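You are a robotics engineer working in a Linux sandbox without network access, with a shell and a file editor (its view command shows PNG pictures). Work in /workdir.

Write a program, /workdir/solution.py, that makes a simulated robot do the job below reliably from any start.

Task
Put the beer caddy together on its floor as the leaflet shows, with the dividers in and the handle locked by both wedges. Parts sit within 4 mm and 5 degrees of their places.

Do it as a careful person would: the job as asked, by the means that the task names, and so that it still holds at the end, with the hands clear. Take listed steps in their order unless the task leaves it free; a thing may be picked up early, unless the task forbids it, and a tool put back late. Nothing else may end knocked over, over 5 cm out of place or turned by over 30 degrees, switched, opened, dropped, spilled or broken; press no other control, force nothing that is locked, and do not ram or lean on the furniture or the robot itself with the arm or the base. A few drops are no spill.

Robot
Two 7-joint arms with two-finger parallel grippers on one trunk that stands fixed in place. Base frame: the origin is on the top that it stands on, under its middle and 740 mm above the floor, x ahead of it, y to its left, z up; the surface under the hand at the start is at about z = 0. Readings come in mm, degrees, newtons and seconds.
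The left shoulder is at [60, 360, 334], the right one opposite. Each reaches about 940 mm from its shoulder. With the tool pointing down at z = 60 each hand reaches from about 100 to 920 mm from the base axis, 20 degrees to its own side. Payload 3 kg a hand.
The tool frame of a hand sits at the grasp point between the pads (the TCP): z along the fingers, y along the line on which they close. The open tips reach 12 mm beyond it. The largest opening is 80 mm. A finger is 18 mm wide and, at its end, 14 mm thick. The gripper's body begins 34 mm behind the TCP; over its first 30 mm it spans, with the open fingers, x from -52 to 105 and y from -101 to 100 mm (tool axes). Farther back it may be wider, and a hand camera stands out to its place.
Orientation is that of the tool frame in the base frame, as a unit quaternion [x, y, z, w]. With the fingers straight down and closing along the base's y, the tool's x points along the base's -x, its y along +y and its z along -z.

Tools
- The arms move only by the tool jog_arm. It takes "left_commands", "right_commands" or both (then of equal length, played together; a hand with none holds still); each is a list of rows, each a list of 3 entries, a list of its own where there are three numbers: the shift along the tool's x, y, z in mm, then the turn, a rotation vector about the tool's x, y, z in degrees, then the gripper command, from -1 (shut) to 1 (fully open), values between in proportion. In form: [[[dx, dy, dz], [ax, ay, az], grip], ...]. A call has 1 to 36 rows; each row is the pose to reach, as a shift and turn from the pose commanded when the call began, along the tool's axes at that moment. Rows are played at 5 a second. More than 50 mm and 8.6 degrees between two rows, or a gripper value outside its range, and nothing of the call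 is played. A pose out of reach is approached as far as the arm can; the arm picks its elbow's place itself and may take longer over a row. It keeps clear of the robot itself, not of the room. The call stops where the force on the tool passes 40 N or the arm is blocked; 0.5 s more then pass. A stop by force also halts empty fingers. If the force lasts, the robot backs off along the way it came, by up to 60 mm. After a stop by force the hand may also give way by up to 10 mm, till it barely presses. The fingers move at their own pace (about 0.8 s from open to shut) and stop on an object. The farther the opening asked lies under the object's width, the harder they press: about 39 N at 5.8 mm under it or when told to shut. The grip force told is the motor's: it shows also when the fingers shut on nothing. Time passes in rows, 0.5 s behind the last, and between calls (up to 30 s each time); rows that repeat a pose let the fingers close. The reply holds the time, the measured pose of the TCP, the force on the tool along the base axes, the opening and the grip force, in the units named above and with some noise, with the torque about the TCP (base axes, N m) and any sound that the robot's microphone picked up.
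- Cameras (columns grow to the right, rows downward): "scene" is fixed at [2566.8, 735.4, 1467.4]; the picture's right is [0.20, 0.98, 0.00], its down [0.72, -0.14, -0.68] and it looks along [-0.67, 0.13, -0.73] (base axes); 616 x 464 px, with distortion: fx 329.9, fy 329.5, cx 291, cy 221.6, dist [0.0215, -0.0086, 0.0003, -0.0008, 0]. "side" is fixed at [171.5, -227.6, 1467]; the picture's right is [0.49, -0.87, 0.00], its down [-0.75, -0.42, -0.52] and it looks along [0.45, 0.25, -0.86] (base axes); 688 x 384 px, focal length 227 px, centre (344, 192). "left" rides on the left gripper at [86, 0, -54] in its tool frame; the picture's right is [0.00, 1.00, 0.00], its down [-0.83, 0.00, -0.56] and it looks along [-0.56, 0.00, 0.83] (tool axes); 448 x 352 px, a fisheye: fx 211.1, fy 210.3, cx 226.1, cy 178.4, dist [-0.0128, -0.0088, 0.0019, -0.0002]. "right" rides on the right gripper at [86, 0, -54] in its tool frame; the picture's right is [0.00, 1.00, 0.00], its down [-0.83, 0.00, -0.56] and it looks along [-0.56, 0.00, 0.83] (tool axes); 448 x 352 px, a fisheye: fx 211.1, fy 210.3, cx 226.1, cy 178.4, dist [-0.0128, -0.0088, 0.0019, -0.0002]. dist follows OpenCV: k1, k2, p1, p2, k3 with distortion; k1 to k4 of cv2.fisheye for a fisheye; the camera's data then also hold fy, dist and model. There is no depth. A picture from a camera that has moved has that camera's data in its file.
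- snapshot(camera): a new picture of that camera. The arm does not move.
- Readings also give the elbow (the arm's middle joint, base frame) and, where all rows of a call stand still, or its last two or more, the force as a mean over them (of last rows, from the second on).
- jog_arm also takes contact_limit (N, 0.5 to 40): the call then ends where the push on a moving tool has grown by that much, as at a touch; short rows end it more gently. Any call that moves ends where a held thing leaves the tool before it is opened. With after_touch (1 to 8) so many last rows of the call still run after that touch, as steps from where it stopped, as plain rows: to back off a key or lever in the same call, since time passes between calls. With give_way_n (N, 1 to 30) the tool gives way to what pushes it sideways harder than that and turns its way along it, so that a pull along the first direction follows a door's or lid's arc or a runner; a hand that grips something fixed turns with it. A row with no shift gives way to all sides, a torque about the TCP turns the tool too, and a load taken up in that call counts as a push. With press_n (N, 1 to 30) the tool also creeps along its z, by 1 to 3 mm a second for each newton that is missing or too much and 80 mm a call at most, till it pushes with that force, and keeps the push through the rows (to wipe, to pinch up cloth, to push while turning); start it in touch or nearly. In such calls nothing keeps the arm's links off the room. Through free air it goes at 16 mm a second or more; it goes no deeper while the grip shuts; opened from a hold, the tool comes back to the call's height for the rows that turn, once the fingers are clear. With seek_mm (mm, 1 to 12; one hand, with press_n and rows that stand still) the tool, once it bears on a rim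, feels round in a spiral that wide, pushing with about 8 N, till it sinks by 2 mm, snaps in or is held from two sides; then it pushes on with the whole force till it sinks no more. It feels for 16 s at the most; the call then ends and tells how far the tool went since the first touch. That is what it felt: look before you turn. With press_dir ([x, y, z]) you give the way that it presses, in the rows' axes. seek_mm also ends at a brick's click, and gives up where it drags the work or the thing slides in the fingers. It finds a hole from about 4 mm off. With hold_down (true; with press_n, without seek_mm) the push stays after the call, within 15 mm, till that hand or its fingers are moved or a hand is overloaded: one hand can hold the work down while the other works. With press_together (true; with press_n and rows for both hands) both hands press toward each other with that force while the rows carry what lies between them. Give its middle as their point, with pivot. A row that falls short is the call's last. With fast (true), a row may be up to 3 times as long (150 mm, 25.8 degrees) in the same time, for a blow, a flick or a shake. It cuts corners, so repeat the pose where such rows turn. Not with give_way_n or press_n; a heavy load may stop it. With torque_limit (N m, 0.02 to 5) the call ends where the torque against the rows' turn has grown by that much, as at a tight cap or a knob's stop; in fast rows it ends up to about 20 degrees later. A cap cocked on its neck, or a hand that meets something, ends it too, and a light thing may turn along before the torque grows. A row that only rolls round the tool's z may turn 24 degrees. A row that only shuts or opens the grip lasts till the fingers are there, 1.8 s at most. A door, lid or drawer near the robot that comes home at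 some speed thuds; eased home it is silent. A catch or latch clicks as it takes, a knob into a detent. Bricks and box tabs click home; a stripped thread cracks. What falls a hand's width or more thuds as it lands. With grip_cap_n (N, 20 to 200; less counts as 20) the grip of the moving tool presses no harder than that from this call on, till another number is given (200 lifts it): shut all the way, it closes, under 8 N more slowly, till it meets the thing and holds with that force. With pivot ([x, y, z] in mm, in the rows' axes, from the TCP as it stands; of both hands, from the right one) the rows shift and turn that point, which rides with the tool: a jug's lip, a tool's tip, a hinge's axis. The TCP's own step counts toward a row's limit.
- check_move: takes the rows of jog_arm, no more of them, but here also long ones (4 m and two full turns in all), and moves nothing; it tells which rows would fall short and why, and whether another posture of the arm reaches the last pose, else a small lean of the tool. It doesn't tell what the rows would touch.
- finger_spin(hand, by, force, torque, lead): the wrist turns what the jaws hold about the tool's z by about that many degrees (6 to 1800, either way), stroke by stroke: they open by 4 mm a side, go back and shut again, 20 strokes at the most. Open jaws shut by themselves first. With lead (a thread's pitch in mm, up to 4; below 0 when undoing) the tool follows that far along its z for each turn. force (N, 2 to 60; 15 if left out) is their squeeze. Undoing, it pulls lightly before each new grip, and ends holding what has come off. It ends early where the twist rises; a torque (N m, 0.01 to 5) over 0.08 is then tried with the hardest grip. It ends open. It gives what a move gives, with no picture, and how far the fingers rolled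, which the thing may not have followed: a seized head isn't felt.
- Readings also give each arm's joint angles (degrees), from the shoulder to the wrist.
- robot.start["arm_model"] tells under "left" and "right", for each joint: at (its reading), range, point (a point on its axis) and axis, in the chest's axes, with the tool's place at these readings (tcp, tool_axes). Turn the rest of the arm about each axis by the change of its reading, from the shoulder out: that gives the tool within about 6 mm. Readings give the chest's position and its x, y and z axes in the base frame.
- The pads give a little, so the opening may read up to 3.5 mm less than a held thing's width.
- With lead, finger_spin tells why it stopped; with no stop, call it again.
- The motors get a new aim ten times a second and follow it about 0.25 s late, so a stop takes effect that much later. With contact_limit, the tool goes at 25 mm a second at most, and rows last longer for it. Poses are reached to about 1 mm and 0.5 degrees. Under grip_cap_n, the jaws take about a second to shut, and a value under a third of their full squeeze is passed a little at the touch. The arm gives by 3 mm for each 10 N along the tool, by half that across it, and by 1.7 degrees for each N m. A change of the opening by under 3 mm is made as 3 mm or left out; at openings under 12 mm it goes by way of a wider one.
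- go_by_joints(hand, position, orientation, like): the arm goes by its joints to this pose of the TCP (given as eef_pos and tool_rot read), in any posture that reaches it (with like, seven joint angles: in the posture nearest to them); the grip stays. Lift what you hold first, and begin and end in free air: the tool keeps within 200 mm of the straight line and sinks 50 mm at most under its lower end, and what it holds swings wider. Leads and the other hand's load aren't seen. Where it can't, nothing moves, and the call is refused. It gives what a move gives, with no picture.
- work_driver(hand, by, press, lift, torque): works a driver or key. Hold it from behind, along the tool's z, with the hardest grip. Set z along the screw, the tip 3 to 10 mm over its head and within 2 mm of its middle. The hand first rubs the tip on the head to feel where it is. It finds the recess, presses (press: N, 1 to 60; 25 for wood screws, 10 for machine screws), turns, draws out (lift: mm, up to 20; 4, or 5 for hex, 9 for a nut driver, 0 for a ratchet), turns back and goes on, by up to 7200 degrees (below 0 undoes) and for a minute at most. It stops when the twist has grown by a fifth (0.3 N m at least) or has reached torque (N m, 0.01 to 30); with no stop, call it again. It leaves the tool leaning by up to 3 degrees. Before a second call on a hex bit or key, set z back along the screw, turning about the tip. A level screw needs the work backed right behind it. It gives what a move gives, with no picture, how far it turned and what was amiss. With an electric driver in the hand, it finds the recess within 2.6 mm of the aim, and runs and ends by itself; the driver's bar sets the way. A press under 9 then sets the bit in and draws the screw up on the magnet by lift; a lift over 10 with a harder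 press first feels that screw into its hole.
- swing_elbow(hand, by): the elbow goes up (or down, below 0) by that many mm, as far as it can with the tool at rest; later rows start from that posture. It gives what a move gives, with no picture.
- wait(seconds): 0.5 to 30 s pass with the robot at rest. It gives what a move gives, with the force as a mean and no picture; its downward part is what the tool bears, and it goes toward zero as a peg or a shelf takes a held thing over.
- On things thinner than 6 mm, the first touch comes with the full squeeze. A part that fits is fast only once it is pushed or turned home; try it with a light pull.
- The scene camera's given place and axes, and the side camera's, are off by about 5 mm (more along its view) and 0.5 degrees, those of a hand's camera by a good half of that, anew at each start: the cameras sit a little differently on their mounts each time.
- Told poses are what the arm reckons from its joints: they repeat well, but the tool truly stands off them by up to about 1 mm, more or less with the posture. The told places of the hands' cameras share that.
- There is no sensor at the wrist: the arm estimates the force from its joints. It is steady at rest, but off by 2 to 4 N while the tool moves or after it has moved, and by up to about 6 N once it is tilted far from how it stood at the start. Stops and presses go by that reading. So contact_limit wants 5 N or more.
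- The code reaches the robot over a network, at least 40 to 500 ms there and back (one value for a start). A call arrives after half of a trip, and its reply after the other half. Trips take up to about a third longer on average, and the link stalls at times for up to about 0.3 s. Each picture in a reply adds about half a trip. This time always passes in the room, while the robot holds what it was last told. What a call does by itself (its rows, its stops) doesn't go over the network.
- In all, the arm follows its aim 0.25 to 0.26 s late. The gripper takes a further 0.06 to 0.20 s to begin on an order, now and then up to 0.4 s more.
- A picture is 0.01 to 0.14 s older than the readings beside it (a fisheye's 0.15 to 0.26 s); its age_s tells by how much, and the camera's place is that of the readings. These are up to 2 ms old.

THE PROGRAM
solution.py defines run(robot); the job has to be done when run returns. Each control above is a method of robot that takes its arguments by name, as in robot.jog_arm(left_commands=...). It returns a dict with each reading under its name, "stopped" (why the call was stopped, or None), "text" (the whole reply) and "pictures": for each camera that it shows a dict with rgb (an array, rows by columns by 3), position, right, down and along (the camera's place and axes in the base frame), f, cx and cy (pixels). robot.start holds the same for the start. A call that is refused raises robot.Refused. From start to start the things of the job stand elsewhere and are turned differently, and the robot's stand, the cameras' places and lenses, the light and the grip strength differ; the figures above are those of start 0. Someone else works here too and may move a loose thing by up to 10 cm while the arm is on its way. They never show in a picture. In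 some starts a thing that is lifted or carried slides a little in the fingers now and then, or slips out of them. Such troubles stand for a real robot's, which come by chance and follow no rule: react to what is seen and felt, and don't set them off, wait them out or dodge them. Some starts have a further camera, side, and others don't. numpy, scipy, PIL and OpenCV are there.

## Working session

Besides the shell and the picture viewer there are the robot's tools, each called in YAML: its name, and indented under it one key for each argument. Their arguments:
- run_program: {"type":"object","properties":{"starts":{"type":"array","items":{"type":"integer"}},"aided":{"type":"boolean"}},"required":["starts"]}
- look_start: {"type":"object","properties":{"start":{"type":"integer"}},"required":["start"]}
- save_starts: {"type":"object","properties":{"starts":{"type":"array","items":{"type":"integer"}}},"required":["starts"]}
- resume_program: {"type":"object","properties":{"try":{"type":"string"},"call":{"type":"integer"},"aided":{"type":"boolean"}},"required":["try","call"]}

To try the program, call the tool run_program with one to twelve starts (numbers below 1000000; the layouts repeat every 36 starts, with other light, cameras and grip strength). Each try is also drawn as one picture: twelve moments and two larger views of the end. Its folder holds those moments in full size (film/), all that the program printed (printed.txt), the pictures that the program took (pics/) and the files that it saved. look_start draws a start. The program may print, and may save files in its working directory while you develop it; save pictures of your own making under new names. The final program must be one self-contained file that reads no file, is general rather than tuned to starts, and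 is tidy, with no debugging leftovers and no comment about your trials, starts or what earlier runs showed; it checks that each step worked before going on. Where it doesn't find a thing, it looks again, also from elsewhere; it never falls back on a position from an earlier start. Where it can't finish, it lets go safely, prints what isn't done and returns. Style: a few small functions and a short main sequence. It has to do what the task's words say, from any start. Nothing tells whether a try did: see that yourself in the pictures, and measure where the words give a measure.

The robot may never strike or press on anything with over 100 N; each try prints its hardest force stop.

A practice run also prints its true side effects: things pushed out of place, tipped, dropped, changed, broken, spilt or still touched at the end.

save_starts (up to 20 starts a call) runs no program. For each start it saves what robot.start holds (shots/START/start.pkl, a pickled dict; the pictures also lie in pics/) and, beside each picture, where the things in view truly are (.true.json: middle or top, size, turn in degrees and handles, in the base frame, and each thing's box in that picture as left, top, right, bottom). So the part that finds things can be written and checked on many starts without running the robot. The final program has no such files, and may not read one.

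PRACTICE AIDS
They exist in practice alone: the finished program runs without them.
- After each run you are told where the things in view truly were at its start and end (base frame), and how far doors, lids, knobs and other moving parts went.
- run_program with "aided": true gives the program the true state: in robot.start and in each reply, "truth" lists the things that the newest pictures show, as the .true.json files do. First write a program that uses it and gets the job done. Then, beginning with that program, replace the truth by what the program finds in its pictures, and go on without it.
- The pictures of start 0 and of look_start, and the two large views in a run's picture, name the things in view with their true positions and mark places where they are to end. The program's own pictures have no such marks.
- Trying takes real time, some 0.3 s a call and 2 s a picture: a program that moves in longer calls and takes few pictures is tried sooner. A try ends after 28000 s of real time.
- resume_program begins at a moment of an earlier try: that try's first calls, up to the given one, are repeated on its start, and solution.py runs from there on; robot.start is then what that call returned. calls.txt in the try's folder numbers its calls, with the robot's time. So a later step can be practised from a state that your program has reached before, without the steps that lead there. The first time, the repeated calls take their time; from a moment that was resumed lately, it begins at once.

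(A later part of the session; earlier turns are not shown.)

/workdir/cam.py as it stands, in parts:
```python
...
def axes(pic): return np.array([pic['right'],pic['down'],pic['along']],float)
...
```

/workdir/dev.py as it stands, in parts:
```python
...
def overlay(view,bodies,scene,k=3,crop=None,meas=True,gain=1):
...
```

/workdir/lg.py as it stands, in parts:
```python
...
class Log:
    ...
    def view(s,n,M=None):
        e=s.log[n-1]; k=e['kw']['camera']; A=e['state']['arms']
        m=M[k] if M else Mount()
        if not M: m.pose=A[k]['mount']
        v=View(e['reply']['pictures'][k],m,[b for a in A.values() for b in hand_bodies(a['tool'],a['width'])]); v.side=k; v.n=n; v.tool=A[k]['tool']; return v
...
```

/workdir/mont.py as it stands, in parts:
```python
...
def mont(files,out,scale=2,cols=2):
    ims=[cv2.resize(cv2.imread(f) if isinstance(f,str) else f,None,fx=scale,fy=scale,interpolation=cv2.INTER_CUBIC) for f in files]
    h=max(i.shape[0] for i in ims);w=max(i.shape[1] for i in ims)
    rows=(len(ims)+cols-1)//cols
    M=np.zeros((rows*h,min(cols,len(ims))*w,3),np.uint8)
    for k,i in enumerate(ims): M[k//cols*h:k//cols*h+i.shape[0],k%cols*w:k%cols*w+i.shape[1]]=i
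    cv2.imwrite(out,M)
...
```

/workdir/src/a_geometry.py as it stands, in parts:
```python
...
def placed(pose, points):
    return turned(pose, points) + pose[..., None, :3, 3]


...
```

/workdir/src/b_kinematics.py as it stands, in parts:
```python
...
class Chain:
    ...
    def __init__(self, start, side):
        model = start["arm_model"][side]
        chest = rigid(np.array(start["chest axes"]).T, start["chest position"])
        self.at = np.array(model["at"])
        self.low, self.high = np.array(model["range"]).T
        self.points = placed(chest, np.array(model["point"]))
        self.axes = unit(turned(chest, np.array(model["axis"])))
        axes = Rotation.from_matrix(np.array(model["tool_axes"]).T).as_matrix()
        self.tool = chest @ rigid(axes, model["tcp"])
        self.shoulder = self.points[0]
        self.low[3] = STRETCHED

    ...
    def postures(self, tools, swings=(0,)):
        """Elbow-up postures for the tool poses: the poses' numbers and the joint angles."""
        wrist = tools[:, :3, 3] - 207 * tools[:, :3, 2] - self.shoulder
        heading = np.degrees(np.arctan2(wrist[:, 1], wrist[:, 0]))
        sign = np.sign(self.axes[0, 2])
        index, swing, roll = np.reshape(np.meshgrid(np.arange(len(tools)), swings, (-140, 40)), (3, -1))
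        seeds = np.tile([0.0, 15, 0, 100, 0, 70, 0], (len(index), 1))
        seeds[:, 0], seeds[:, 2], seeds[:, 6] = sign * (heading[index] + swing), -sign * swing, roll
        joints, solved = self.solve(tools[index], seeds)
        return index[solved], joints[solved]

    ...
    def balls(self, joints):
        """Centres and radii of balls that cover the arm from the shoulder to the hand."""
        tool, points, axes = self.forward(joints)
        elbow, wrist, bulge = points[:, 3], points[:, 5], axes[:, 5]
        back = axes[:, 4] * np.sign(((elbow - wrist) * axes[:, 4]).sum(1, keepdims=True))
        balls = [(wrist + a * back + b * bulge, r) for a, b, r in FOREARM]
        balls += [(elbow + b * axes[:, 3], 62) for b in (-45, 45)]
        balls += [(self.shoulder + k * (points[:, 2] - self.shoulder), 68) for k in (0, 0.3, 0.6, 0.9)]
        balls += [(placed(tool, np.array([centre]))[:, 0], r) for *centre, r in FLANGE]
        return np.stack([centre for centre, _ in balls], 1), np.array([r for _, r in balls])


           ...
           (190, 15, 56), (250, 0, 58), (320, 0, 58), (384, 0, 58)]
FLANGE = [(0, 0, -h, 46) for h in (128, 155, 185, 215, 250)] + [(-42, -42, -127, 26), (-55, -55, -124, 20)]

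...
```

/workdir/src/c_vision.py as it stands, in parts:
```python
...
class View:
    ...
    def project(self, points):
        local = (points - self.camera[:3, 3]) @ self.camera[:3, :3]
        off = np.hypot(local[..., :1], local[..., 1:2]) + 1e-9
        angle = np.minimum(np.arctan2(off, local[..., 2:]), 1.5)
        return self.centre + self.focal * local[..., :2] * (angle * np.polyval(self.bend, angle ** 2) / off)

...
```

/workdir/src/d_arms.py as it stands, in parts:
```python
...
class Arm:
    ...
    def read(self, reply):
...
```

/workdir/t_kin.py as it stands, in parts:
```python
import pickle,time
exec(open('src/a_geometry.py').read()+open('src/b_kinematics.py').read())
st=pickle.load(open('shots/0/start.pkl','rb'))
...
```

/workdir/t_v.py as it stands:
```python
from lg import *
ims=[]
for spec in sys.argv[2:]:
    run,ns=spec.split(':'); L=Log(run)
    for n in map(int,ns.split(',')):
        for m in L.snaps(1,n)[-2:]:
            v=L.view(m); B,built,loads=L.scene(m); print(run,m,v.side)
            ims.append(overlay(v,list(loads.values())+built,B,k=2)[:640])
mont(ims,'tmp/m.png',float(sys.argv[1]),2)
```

View /workdir/tmp/m.png

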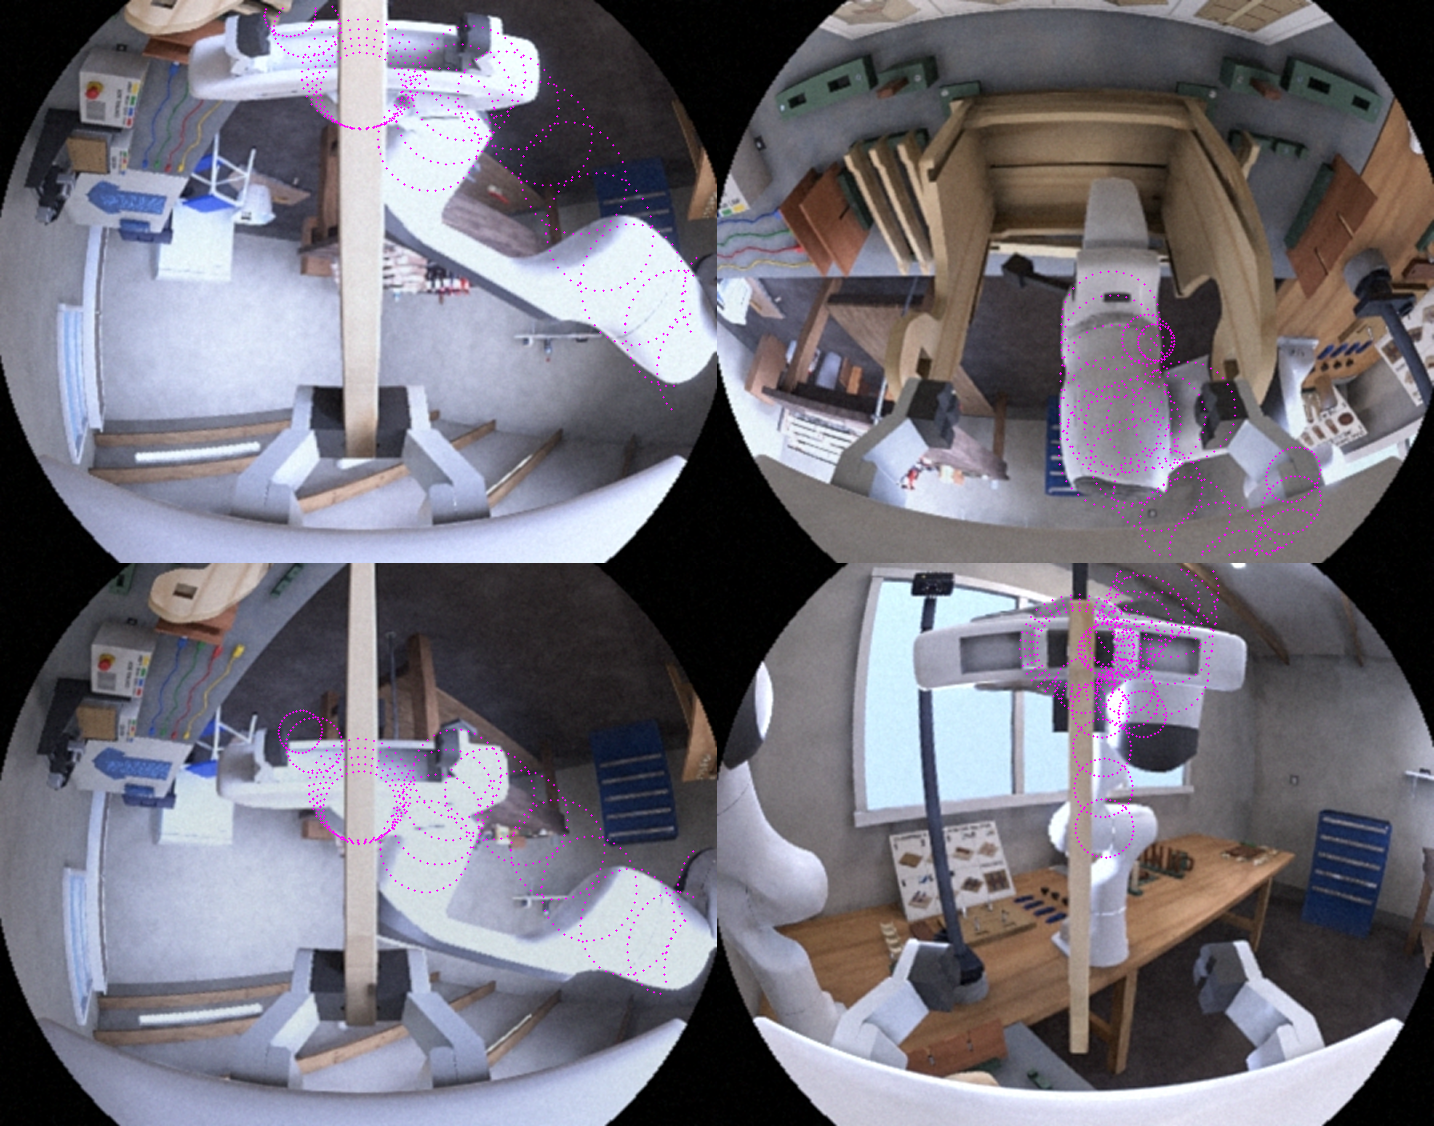

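```bash
cd /workdir; python - <<'EOF'
import re
p='src/b_kinematics.py'; s=open(p).read()
s=s.replace("        self.shoulder = self.points[0]\n","        self.shoulder, self.mirror = self.points[0], np.sign(self.axes[0, 2])\n")
s=s.replace("        sign = np.sign(self.axes[0, 2])\n","")
s=s.replace("sign * (heading[index] + swing), -sign * swing, roll","self.mirror * (heading[index] + swing), -self.mirror * swing, roll")
s=s.replace("points[:, 5], axes[:, 5]\n","points[:, 5], self.mirror * axes[:, 5]\n")
s=s.replace("balls += [(placed(tool, np.array([centre]))[:, 0], r) for *centre, r in FLANGE]","balls += [(tool[:, :3] @ (x, self.mirror * y, z, 1), r) for x, y, z, r in FLANGE]")
open(p,'w').write(s)
EOF
python t_b2.py right 014_start1 014_start2 013_start0; cp tmp/m.png tmp/m1.png; python t_b2.py left 014_start1 014_start2 013_start0; python -c "
import cv2,numpy as np
cv2.imwrite('tmp/m.png',cv2.resize(np.hstack([cv2.imread('tmp/m1.png'),cv2.imread('tmp/m.png')]),None,fx=.66,fy=.66,interpolation=cv2.INTER_AREA))"
```

```text
014_start1 167 -6.585631735112884
013_start0 261 32.019185872343826
014_start1 133 41.523219137066064
014_start1 344 68.70779407153947
013_start0 199 48.103888959193455
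014_start1 286 50.6514103637665
013_start0 338 64.04630150909856
014_start1 398 79.23906790468385
```

View /workdir/tmp/m.png

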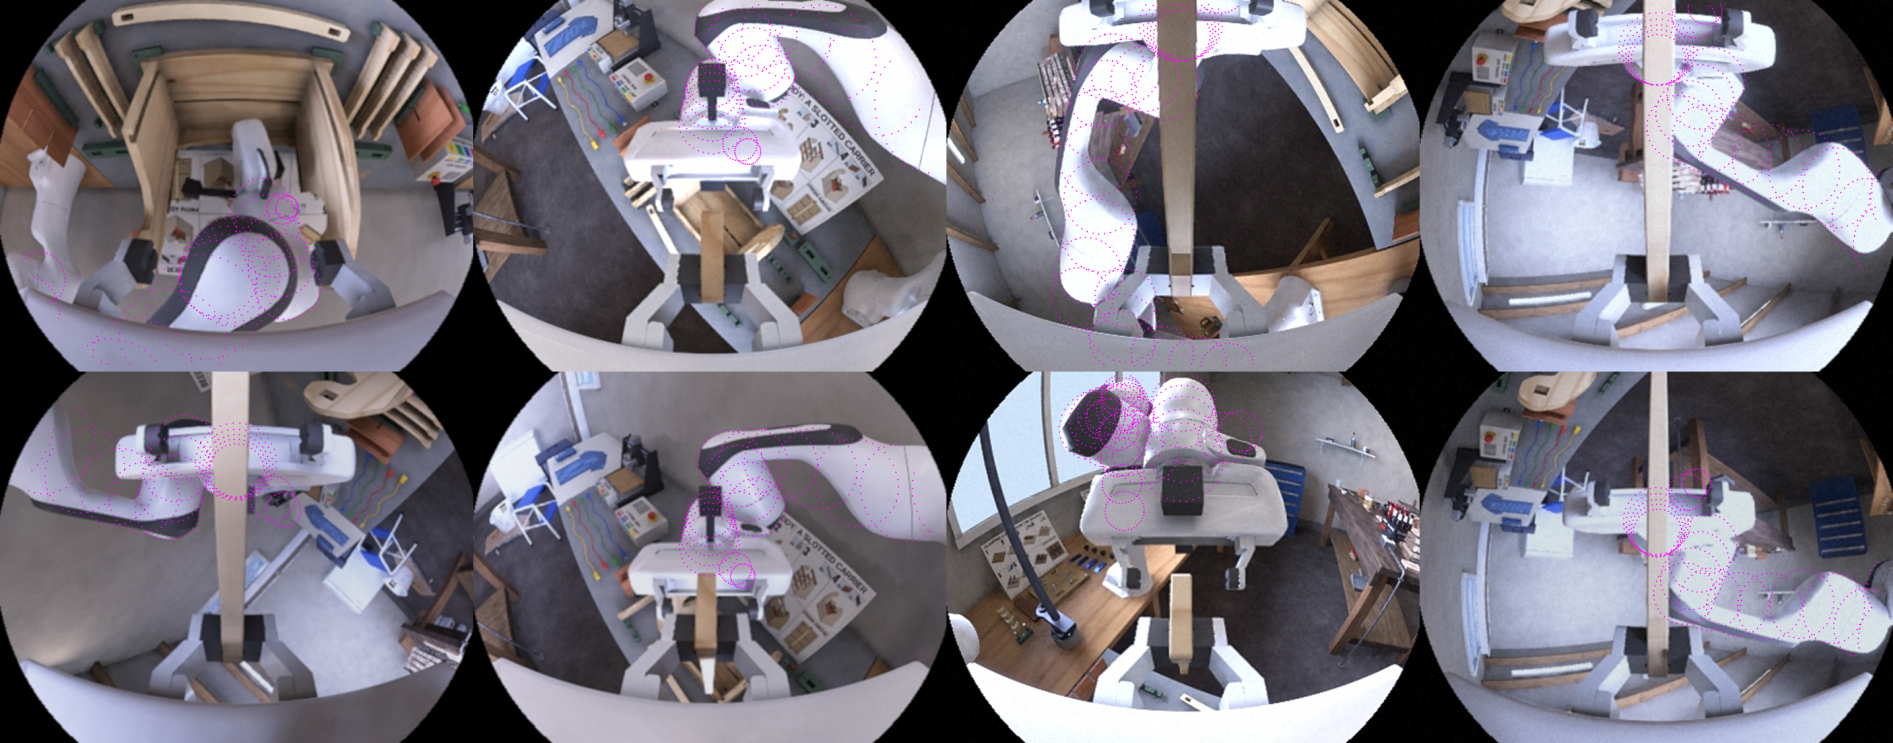

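```bash
cd /workdir; cat > t_b3.py <<'EOF'
from lg import *
ims=[]
for spec in sys.argv[1:]:
    run,m=spec.split(':'); m=int(m); L=Log(run); v=L.view(m); k='left' if v.side=='right' else 'right'; T=L.log[m-1]['state']['arms'][k]['tool']
    K=5; im=np.ascontiguousarray(overlay(v,[],[],k=K)); im=(255*(im/255.)**2).astype(np.uint8)
    P=lambda p:tuple(np.round((v.project(placed(T,np.array([p],float)))[0]+.5)*K).astype(int).tolist())
    for a in range(0,360,45):
        d=np.array([np.cos(np.radians(a)),np.sin(np.radians(a)),0])
        cv2.line(im,P(46*d+(0,0,-126)),P(90*d+(0,0,-126)),(0,200,0),1); cv2.putText(im,str(a),P(92*d+(0,0,-126)),0,.5,(0,0,255),1)
    c=np.array(P((0,0,-126))); im=np.pad(im,((300,300),(300,300),(0,0)))[c[1]+60:c[1]+540,c[0]:c[0]+600]; cv2.putText(im:=im.copy(),k,(5,20),0,.7,(0,255,255),2); ims.append(im)
mont(ims,'tmp/m.png',1,3)
EOF
python t_b3.py 014_start1:167 013_start0:261 014_start1:133 013_start0:338 014_start1:209 014_start2:173
```

```text
(no output)
```

View /workdir/tmp/m.png

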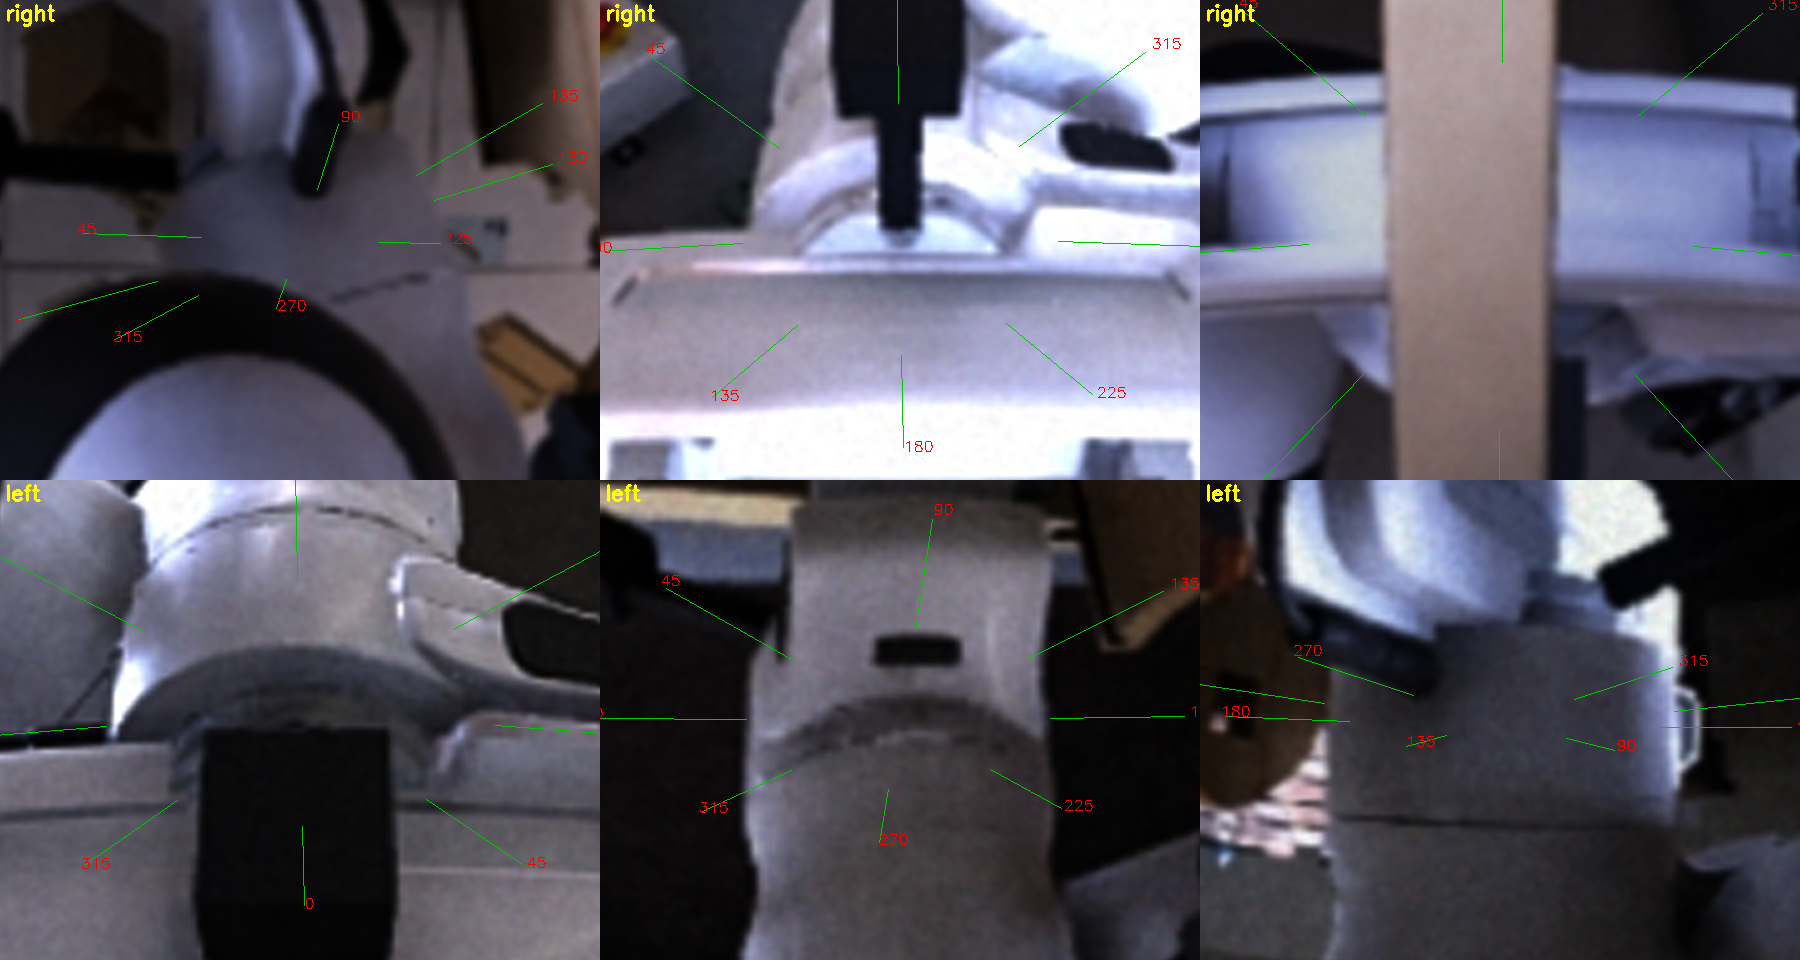

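```bash
cd /workdir; python - <<'EOF'
p='src/b_kinematics.py'; s=open(p).read()
s=s.replace("balls += [(tool[:, :3] @ (x, self.mirror * y, z, 1), r) for x, y, z, r in FLANGE]","balls += [(tool[:, :3] @ (*centre, 1), r) for *centre, r in FLANGE]")
s=s.replace("[(-42, -42, -127, 26), (-55, -55, -124, 20)]","[(0, y, -124, 27) for y in (-68, 68)]")
open(p,'w').write(s)
EOF
python lg.py 014_start0 159 180; cut -c1-200 runs/014_start3/printed.txt | grep -v again | sed -n '2p;24,40p'; grep -n "" runs/014_start3/calls.txt | sed -n '112,122p' | cut -c1-100; python t_v.py 1 014_start3:119
```

```text
159 fingers/move/jog r 329.7 [ 588.7 -236.1  259.9] q [ 49  10 -37 118   8  62   7] F [-1.3  1.3 -0.9] w 79.9 0.0 
160 pick/travel/swing r 349.4 [389.5 -99.9 425.1] q [ 45 -24  -5 129  -3  77 -26] F [0.7 1.3 0.6] w 79.9 0.1 
161 pick/travel/swing r 351.6 [309.1 -87.1 195.2] q [ 41 -17   8 160   4  37 -45] F [0.  0.1 0.1] w 79.9 0.1 
162 pick/travel/swing r 353.6 [376.2 -13.4  94.6] q [ 39  14   8 143  -5  23 -39] F [-0.4 -1.  -1.1] w 79.9 0.1 
163 pick/look/settle r 355.1 [376.1 -13.6  94.7] q [ 39  14   8 143  -5  23 -39] F [-0.4 -1.  -1.2] w 79.9 0.0 
164 snap right
165 pick/move/jog r 357.5 [374.1 -11.1  94.8] q [ 40  14   8 143  -6  23 -38] F [ 0.3 -1.1 -2. ] w 22.6 0.1 
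166 pick/move/jog r 360.9 [374.4 -11.9  34.7] q [ 41  24   5 141  -9  15 -35] F [-0.1 -0.3  0.3] w 22.6 0.1 
167 fingers/move/jog r 362.4 [374.7 -11.9  34.9] q [ 41  24   5 142  -9  15 -35] F [0.3 0.  0.1] w 8.5 38.9 
168 pick/move/jog r 365.2 [374.5 -12.1  85.3] q [ 39  15   8 143  -7  22 -37] F [-1.3 -0.3 -1.8] w 8.5 39.0 
169 hand_over/travel/swing r 369.0 [307.2 -86.2 184.8] q [ 38 -16  10 161   4  34 -45] F [ 1.1 -0.7 -1.2] w 8.5 39.2 
170 {'name': 'go_by_joints', 'kw': {'hand': 'right', 'position': [384.35191590818863, -120.11543420987607, 528.2493954153895], 'like': [15.108675898959582, -46.3219177593065, 20.99361769848918, 138.00763049408783, -2.638440662937736, 58.58724792662643, -100.15441483175542], 'orientation': [0.8859458842133074, -0.3699985996957338, 0.257800960467647, -0.10834939432528432]}, 'state': {'scene': [('FLOOR', array([[   1.  ,    0.  ,    0.  ,  559.94],
       [  -0.  ,    1.  ,   -0.  , -164.65],
       [  -0.  ,    0.  ,    1.  ,    8.93],
       [   0.  ,    0.  ,    0.  ,    1.  ]]), True), ('LEAFLET', array([[   1.  ,    0.02,   -0.01,  571.61],
       [  -0.02,    0.87,   -0.49, -402.75],
       [   0.  ,    0.49,    0.87,  137.22],
       [   0.  ,    0.  ,    0.  ,    1.  ]]), False), ('PANEL', array([[  -0.  ,    1.  ,    0.  ,  452.4 ],
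       [  -1.  ,   -0.  ,   -0.  , -164.48],
       [  -0.  ,   -0.  ,    1.  ,  142.94],
       [   0.  ,    0.  ,    0.  ,    1.  ]]), True), ('PANEL', array([[   0.  ,   -1.  ,   -0.  ,  667.63],
       [   1.  ,    0.  ,   -0.  , -164.81],
       [   0.  ,   -0.  ,    1.  ,  142.91],
       [   0.  ,    0.  ,    0.  ,    1.  ]]), True), ('HANDLE', array([[ -0.99,  -0.16,   0.  , 581.34],
       [  0.16,  -0.99,   0.  , -15.17],
       [  0.  ,   0.  ,   1.  ,   8.76],
       [  0.  ,   0.  ,   0.  ,   1.  ]]), False), ('SLAT', array([[   0.  ,   -1.  ,   -0.  ,  781.32],
       [   1.  ,    0.  ,    0.  , -109.94],
       [  -0.  ,   -0.  ,    1.  ,   23.4 ],
       [   0.  ,    0.  ,    0.  ,    1.  ]]), False), ('SLAT', array([[   0.  ,   -1.  ,   -0.01,  307.28],
       [   1.  ,   -0.  ,    0.  , -182.22],
       [  -0.  ,   -0.01,    1.  ,  172.94],
       [   0.  ,    0.  ,    0.  ,    1.  ]]), False), ('SLAT', array([[  -0.  ,   -1.  ,   -0.  ,  818.35],
       [   1.  ,   -0.  ,    0.  , -130.63],
       [  -0.  ,   -0.  ,    1.  ,   20.69],
       [   0.  ,    0.  ,    0.  ,    1.  ]]), False), ('SLAT', array([[  -1.  ,   -0.  ,    0.  ,  559.84],
       [   0.  ,   -1.  ,   -0.  , -236.15],
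       [   0.  ,   -0.  ,    1.  ,   36.93],
       [   0.  ,    0.  ,    0.  ,    1.  ]]), True), ('SLAT', array([[  -0.  ,   -1.  ,   -0.  ,  300.32],
       [   1.  ,   -0.  ,    0.  , -109.91],
       [  -0.  ,   -0.  ,    1.  ,   23.16],
       [   0.  ,    0.  ,    0.  ,    1.  ]]), False), ('SLAT', array([[   0.  ,   -1.  ,   -0.  ,  743.41],
       [   1.  ,    0.  ,    0.  , -109.89],
       [  -0.  ,   -0.  ,    1.  ,   23.46],
       [   0.  ,    0.  ,    0.  ,    1.  ]]), False), ('LONG', array([[   0.03,   -1.  ,    0.  ,  226.54],
       [   1.  ,    0.03,    0.  , -120.  ],
       [  -0.  ,    0.  ,    1.  ,   50.23],
       [   0.  ,    0.  ,    0.  ,    1.  ]]), False), ('SHORT', array([[   0.  ,   -1.  ,   -0.  ,  874.07],
       [   1.  ,    0.  ,   -0.  , -129.73],
       [   0.  ,   -0.  ,    1.  ,   48.72],
       [   0.  ,    0.  ,    0.  ,    1.  ]]), False), ('SHORT', array([[  -0.  ,   -1.  ,    0.  ,  920.26],
       [   1.  ,   -0.  ,   -0.  , -130.17],
       [   0.  ,    0.  ,    1.  ,   49.55],
       [   0.  ,    0.  ,    0.  ,    1.  ]]), False), ('WEDGE', array([[   1.  ,    0.03,    0.  ,  729.83],
       [  -0.03,    1.  ,    0.  , -284.78],
       [  -0.  ,   -0.  ,    1.  ,   36.02],
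       [   0.  ,    0.  ,    0.  ,    1.  ]]), False), ('WEDGE', array([[  -1.  ,    0.01,    0.  ,  389.87],
       [  -0.01,   -1.  ,    0.  , -284.35],
       [   0.  ,    0.  ,    1.  ,   35.09],
       [   0.  ,    0.  ,    0.  ,    1.  ]]), False)], 'homes': {3: array([[   0.  ,   -1.  ,    0.  ,  667.96],
       [   1.  ,    0.  ,   -0.  , -164.81],
       [   0.  ,    0.  ,    1.  ,  142.91],
       [   0.  ,    0.  ,    0.  ,    1.  ]]), 2: array([[  -0.  ,    1.  ,    0.  ,  451.96],
       [  -1.  ,   -0.  ,   -0.  , -164.48],
       [  -0.  ,   -0.  ,    1.  ,  142.94],
       [   0.  ,    0.  ,    0.  ,    1.  ]]), 8: array([[  -1.  ,   -0.  ,    0.  ,  559.84],
       [   0.  ,   -1.  ,   -0.  , -236.15],
       [   0.  ,   -0.  ,    1.  ,   36.93],
       [   0.  ,    0.  ,    0.  ,    1.  ]])}, 'arms': {'left': {'mount': array([[ 1.  , -0.  , -0.  ,  0.93],
       [ 0.  ,  1.  ,  0.  ,  0.19],
       [ 0.  , -0.  ,  1.  ,  6.16],
       [ 0.  ,  0.  ,  0.  ,  1.  ]]), 'aim': array([[  0.  ,   1.  ,  -0.  , 560.18],
       [  0.84,  -0.  ,  -0.54, -28.4 ],
       [ -0.54,  -0.  ,  -0.84, 261.41],
       [  0.  ,   0.  ,   0.  ,   1.  ]]), 'tool': array([[ -0.  ,   1.  ,  -0.  , 560.7 ],
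       [  0.84,   0.  ,  -0.54, -28.5 ],
       [ -0.54,  -0.  ,  -0.84, 261.3 ],
       [  0.  ,   0.  ,   0.  ,   1.  ]]), 'width': 79.9, 'joints': array([ 16.2,  13.6,  18.5, 118.2,  40.1,  36.7, -86.6]), 'opening': 80, 'grip': array([[ -0.99,  -0.  ,   0.17, -13.78],
       [  0.  ,   1.  ,   0.01,  -0.59],
       [ -0.17,   0.01,  -0.99, 128.53],
       [  0.  ,   0.  ,   0.  ,   1.  ]]), 'load': None}, 'right': {'mount': array([[ 1.  , -0.  , -0.  ,  2.95],
       [ 0.  ,  1.  , -0.  ,  3.72],
       [ 0.  ,  0.  ,  1.  ,  1.02],
       [ 0.  ,  0.  ,  0.  ,  1.  ]]), 'aim': array([[ -0.  ,  -1.  ,   0.01, 307.19],
       [ -1.  ,   0.  ,  -0.  , -86.14],
       [  0.  ,  -0.01,  -1.  , 184.86],
       [  0.  ,   0.  ,   0.  ,   1.  ]]), 'tool': array([[ -0.  ,  -1.  ,   0.01, 307.2 ],
       [ -1.  ,  -0.  ,  -0.  , -86.2 ],
       [  0.  ,  -0.01,  -1.  , 184.8 ],
       [  0.  ,   0.  ,   0.  ,   1.  ]]), 'width': 8.5, 'joints': array([ 38.5, -15.9,  10.5, 161. ,   4.4,  34.5, -45.1]), 'opening': 0, 'grip': array([[-1., -0., -0., 96.],
       [ 0.,  1.,  0.,  0.],
       [ 0.,  0., -1., 12.],
       [ 0.,  0.,  0.,  1.]]), 'load': 6}}}, 'where': ['mount', 'carry', 'hand_over', 'travel', 'swing'], 'refused': 'it found no way there; nothing moved'}
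171 swing/move/jog r 372.6 [ 384.2 -119.9  529. ] q [ 36 -43   6 137 -19  61 -87] F [-0.9  0.  -2. ] w 8.5 39.1 
172 {'name': 'go_by_joints', 'kw': {'hand': 'right', 'position': [431.1931110972257, -27.01446794965159, 446.6423553859353], 'like': [32.80853235009208, -29.950580705616957, 10.82645655103871, 151.89364186737652, 13.099444457070812, 7.837636940238095, -97.43546592217974], 'orientation': [0.8213938053732969, -0.383022218301729, 0.178606191718433, -0.38302222528390634]}, 'state': {'scene': [('FLOOR', array([[   1.  ,    0.  ,    0.  ,  559.94],
       [  -0.  ,    1.  ,   -0.  , -164.65],
       [  -0.  ,    0.  ,    1.  ,    8.93],
       [   0.  ,    0.  ,    0.  ,    1.  ]]), True), ('LEAFLET', array([[   1.  ,    0.02,   -0.01,  571.61],
       [  -0.02,    0.87,   -0.49, -402.75],
       [   0.  ,    0.49,    0.87,  137.22],
       [   0.  ,    0.  ,    0.  ,    1.  ]]), False), ('PANEL', array([[  -0.  ,    1.  ,    0.  ,  452.4 ],
       [  -1.  ,   -0.  ,   -0.  , -164.48],
       [  -0.  ,   -0.  ,    1.  ,  142.94],
       [   0.  ,    0.  ,    0.  ,    1.  ]]), True), ('PANEL', array([[   0.  ,   -1.  ,   -0.  ,  667.63],
       [   1.  ,    0.  ,   -0.  , -164.81],
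       [   0.  ,   -0.  ,    1.  ,  142.91],
       [   0.  ,    0.  ,    0.  ,    1.  ]]), True), ('HANDLE', array([[ -0.99,  -0.16,   0.  , 581.34],
       [  0.16,  -0.99,   0.  , -15.17],
       [  0.  ,   0.  ,   1.  ,   8.76],
       [  0.  ,   0.  ,   0.  ,   1.  ]]), False), ('SLAT', array([[   0.  ,   -1.  ,   -0.  ,  781.32],
       [   1.  ,    0.  ,    0.  , -109.94],
       [  -0.  ,   -0.  ,    1.  ,   23.4 ],
       [   0.  ,    0.  ,    0.  ,    1.  ]]), False), ('SLAT', array([[  -0.59,   -0.6 ,   -0.54,  447.54],
       [   0.71,   -0.7 ,   -0.  , -188.19],
       [  -0.38,   -0.38,    0.84,  555.18],
       [   0.  ,    0.  ,    0.  ,    1.  ]]), False), ('SLAT', array([[  -0.  ,   -1.  ,   -0.  ,  818.35],
       [   1.  ,   -0.  ,    0.  , -130.63],
       [  -0.  ,   -0.  ,    1.  ,   20.69],
       [   0.  ,    0.  ,    0.  ,    1.  ]]), False), ('SLAT', array([[  -1.  ,   -0.  ,    0.  ,  559.84],
       [   0.  ,   -1.  ,   -0.  , -236.15],
       [   0.  ,   -0.  ,    1.  ,   36.93],
       [   0.  ,    0.  ,    0.  ,    1.  ]]), True), ('SLAT', array([[  -0.  ,   -1.  ,   -0.  ,  300.32],
       [   1.  ,   -0.  ,    0.  , -109.91],
       [  -0.  ,   -0.  ,    1.  ,   23.16],
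       [   0.  ,    0.  ,    0.  ,    1.  ]]), False), ('SLAT', array([[   0.  ,   -1.  ,   -0.  ,  743.41],
       [   1.  ,    0.  ,    0.  , -109.89],
       [  -0.  ,   -0.  ,    1.  ,   23.46],
       [   0.  ,    0.  ,    0.  ,    1.  ]]), False), ('LONG', array([[   0.03,   -1.  ,    0.  ,  226.54],
       [   1.  ,    0.03,    0.  , -120.  ],
       [  -0.  ,    0.  ,    1.  ,   50.23],
       [   0.  ,    0.  ,    0.  ,    1.  ]]), False), ('SHORT', array([[   0.  ,   -1.  ,   -0.  ,  874.07],
       [   1.  ,    0.  ,   -0.  , -129.73],
       [   0.  ,   -0.  ,    1.  ,   48.72],
       [   0.  ,    0.  ,    0.  ,    1.  ]]), False), ('SHORT', array([[  -0.  ,   -1.  ,    0.  ,  920.26],
       [   1.  ,   -0.  ,   -0.  , -130.17],
       [   0.  ,    0.  ,    1.  ,   49.55],
       [   0.  ,    0.  ,    0.  ,    1.  ]]), False), ('WEDGE', array([[   1.  ,    0.03,    0.  ,  729.83],
       [  -0.03,    1.  ,    0.  , -284.78],
       [  -0.  ,   -0.  ,    1.  ,   36.02],
       [   0.  ,    0.  ,    0.  ,    1.  ]]), False), ('WEDGE', array([[  -1.  ,    0.01,    0.  ,  389.87],
       [  -0.01,   -1.  ,    0.  , -284.35],
       [   0.  ,    0.  ,    1.  ,   35.09],
       [   0.  ,    0.  ,    0.  ,    1.  ]]), False)], 'homes': {3: array([[   0.  ,   -1.  ,    0.  ,  667.96],
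       [   1.  ,    0.  ,   -0.  , -164.81],
       [   0.  ,    0.  ,    1.  ,  142.91],
       [   0.  ,    0.  ,    0.  ,    1.  ]]), 2: array([[  -0.  ,    1.  ,    0.  ,  451.96],
       [  -1.  ,   -0.  ,   -0.  , -164.48],
       [  -0.  ,   -0.  ,    1.  ,  142.94],
       [   0.  ,    0.  ,    0.  ,    1.  ]]), 8: array([[  -1.  ,   -0.  ,    0.  ,  559.84],
       [   0.  ,   -1.  ,   -0.  , -236.15],
       [   0.  ,   -0.  ,    1.  ,   36.93],
       [   0.  ,    0.  ,    0.  ,    1.  ]])}, 'arms': {'left': {'mount': array([[ 1.  , -0.  , -0.  ,  0.93],
       [ 0.  ,  1.  ,  0.  ,  0.19],
       [ 0.  , -0.  ,  1.  ,  6.16],
       [ 0.  ,  0.  ,  0.  ,  1.  ]]), 'aim': array([[  0.  ,   1.  ,  -0.  , 560.18],
       [  0.84,  -0.  ,  -0.54, -28.4 ],
       [ -0.54,  -0.  ,  -0.84, 261.41],
       [  0.  ,   0.  ,   0.  ,   1.  ]]), 'tool': array([[ -0.  ,   1.  ,  -0.  , 560.7 ],
       [  0.84,   0.  ,  -0.54, -28.5 ],
       [ -0.54,  -0.  ,  -0.84, 261.3 ],
       [  0.  ,   0.  ,   0.  ,   1.  ]]), 'width': 79.9, 'joints': array([ 16.2,  13.6,  18.5, 118.2,  40.1,  36.7, -86.6]), 'opening': 80, 'grip': array([[ -0.99,  -0.  ,   0.17, -13.78],
       [  0.  ,   1.  ,   0.01,  -0.59],
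       [ -0.17,   0.01,  -0.99, 128.53],
       [  0.  ,   0.  ,   0.  ,   1.  ]]), 'load': None}, 'right': {'mount': array([[ 1.  , -0.  , -0.  ,  2.95],
       [ 0.  ,  1.  , -0.  ,  3.72],
       [ 0.  ,  0.  ,  1.  ,  1.02],
       [ 0.  ,  0.  ,  0.  ,  1.  ]]), 'aim': array([[   0.59,   -0.6 ,    0.54,  384.35],
       [  -0.71,   -0.7 ,    0.  , -120.12],
       [   0.38,   -0.38,   -0.84,  528.25],
       [   0.  ,    0.  ,    0.  ,    1.  ]]), 'tool': array([[   0.59,   -0.6 ,    0.54,  384.2 ],
       [  -0.71,   -0.7 ,    0.  , -119.9 ],
       [   0.38,   -0.38,   -0.84,  529.  ],
       [   0.  ,    0.  ,    0.  ,    1.  ]]), 'width': 8.5, 'joints': array([ 36. , -42.6,   6.5, 137.3, -18.9,  61.2, -87.2]), 'opening': 0, 'grip': array([[-1., -0., -0., 96.],
       [ 0.,  1.,  0.,  0.],
       [ 0.,  0., -1., 12.],
       [ 0.,  0.,  0.,  1.]]), 'load': 6}}}, 'where': ['mount', 'carry', 'hand_over', 'travel', 'swing'], 'refused': 'it found no way there; nothing moved'}
173 swing/move/jog r 375.6 [408.2 -33.8 471.3] q [ 43 -34   0 146 -10  28 -86] F [-1.2 -1.4 -0.7] w 8.5 38.9 
FOUND [('FLOOR', 560.1, -165.2, 9.0), ('LEAFLET', 573.5, -418.1, 137.3), ('PANEL', 270.2, -300.3, 145.7), ('PANEL', 849.8, -299.3, 145.9), ('HANDLE', 582.1, 7.5, 8.9), ('SLAT', 376.2, -110.6, 23.1), (
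placed [-0.5  0.2 -0.1 -0.2  0.1 -0.0] 0.82 [0.0]
== step 8 long divider call 116 clock 184.7 cpu 42
pick left [ 229.8 -120.3   52.3] support 0.37 moved [-0.2 -0.1 -0.0  0.3 -0.0  0.0]
TROUBLE the part is no longer where it was seen
pick left [ 227.2 -121.9   50.1] support 0.28 moved [-2.0  0.2  0.1  0.1  0.0 -1.4]
TROUBLE the part is no longer where it was seen
pick left [ 227.2 -122.1   50.1] support 0.34 moved [-1.9  0.4  0.1  0.1  0.0 -1.5]
TROUBLE the part is no longer where it was seen
Traceback (most recent call last):
  File "solution.py", line 1235, in run
    job.mount(step)
    ~~~~~~~~~^^^^^^
  File "solution.py", line 1195, in mount
    raise Trouble("gave up")
<run_path>.Trouble: gave up

cpu 62 cores 2 
112:112 182.0 s jog_arm
113:113 183.1 s wait
114:114 183.2 s snapshot
115:115 183.3 s snapshot
116:116 184.7 s jog_arm
117:117 190.8 s go_by_joints
118:118 192.3 s go_by_joints
119:119 193.4 s wait
120:120 193.5 s snapshot
121:121 194.3 s jog_arm
122:122 197.1 s go_by_joints
014_start3 114 left
014_start3 115 right
```

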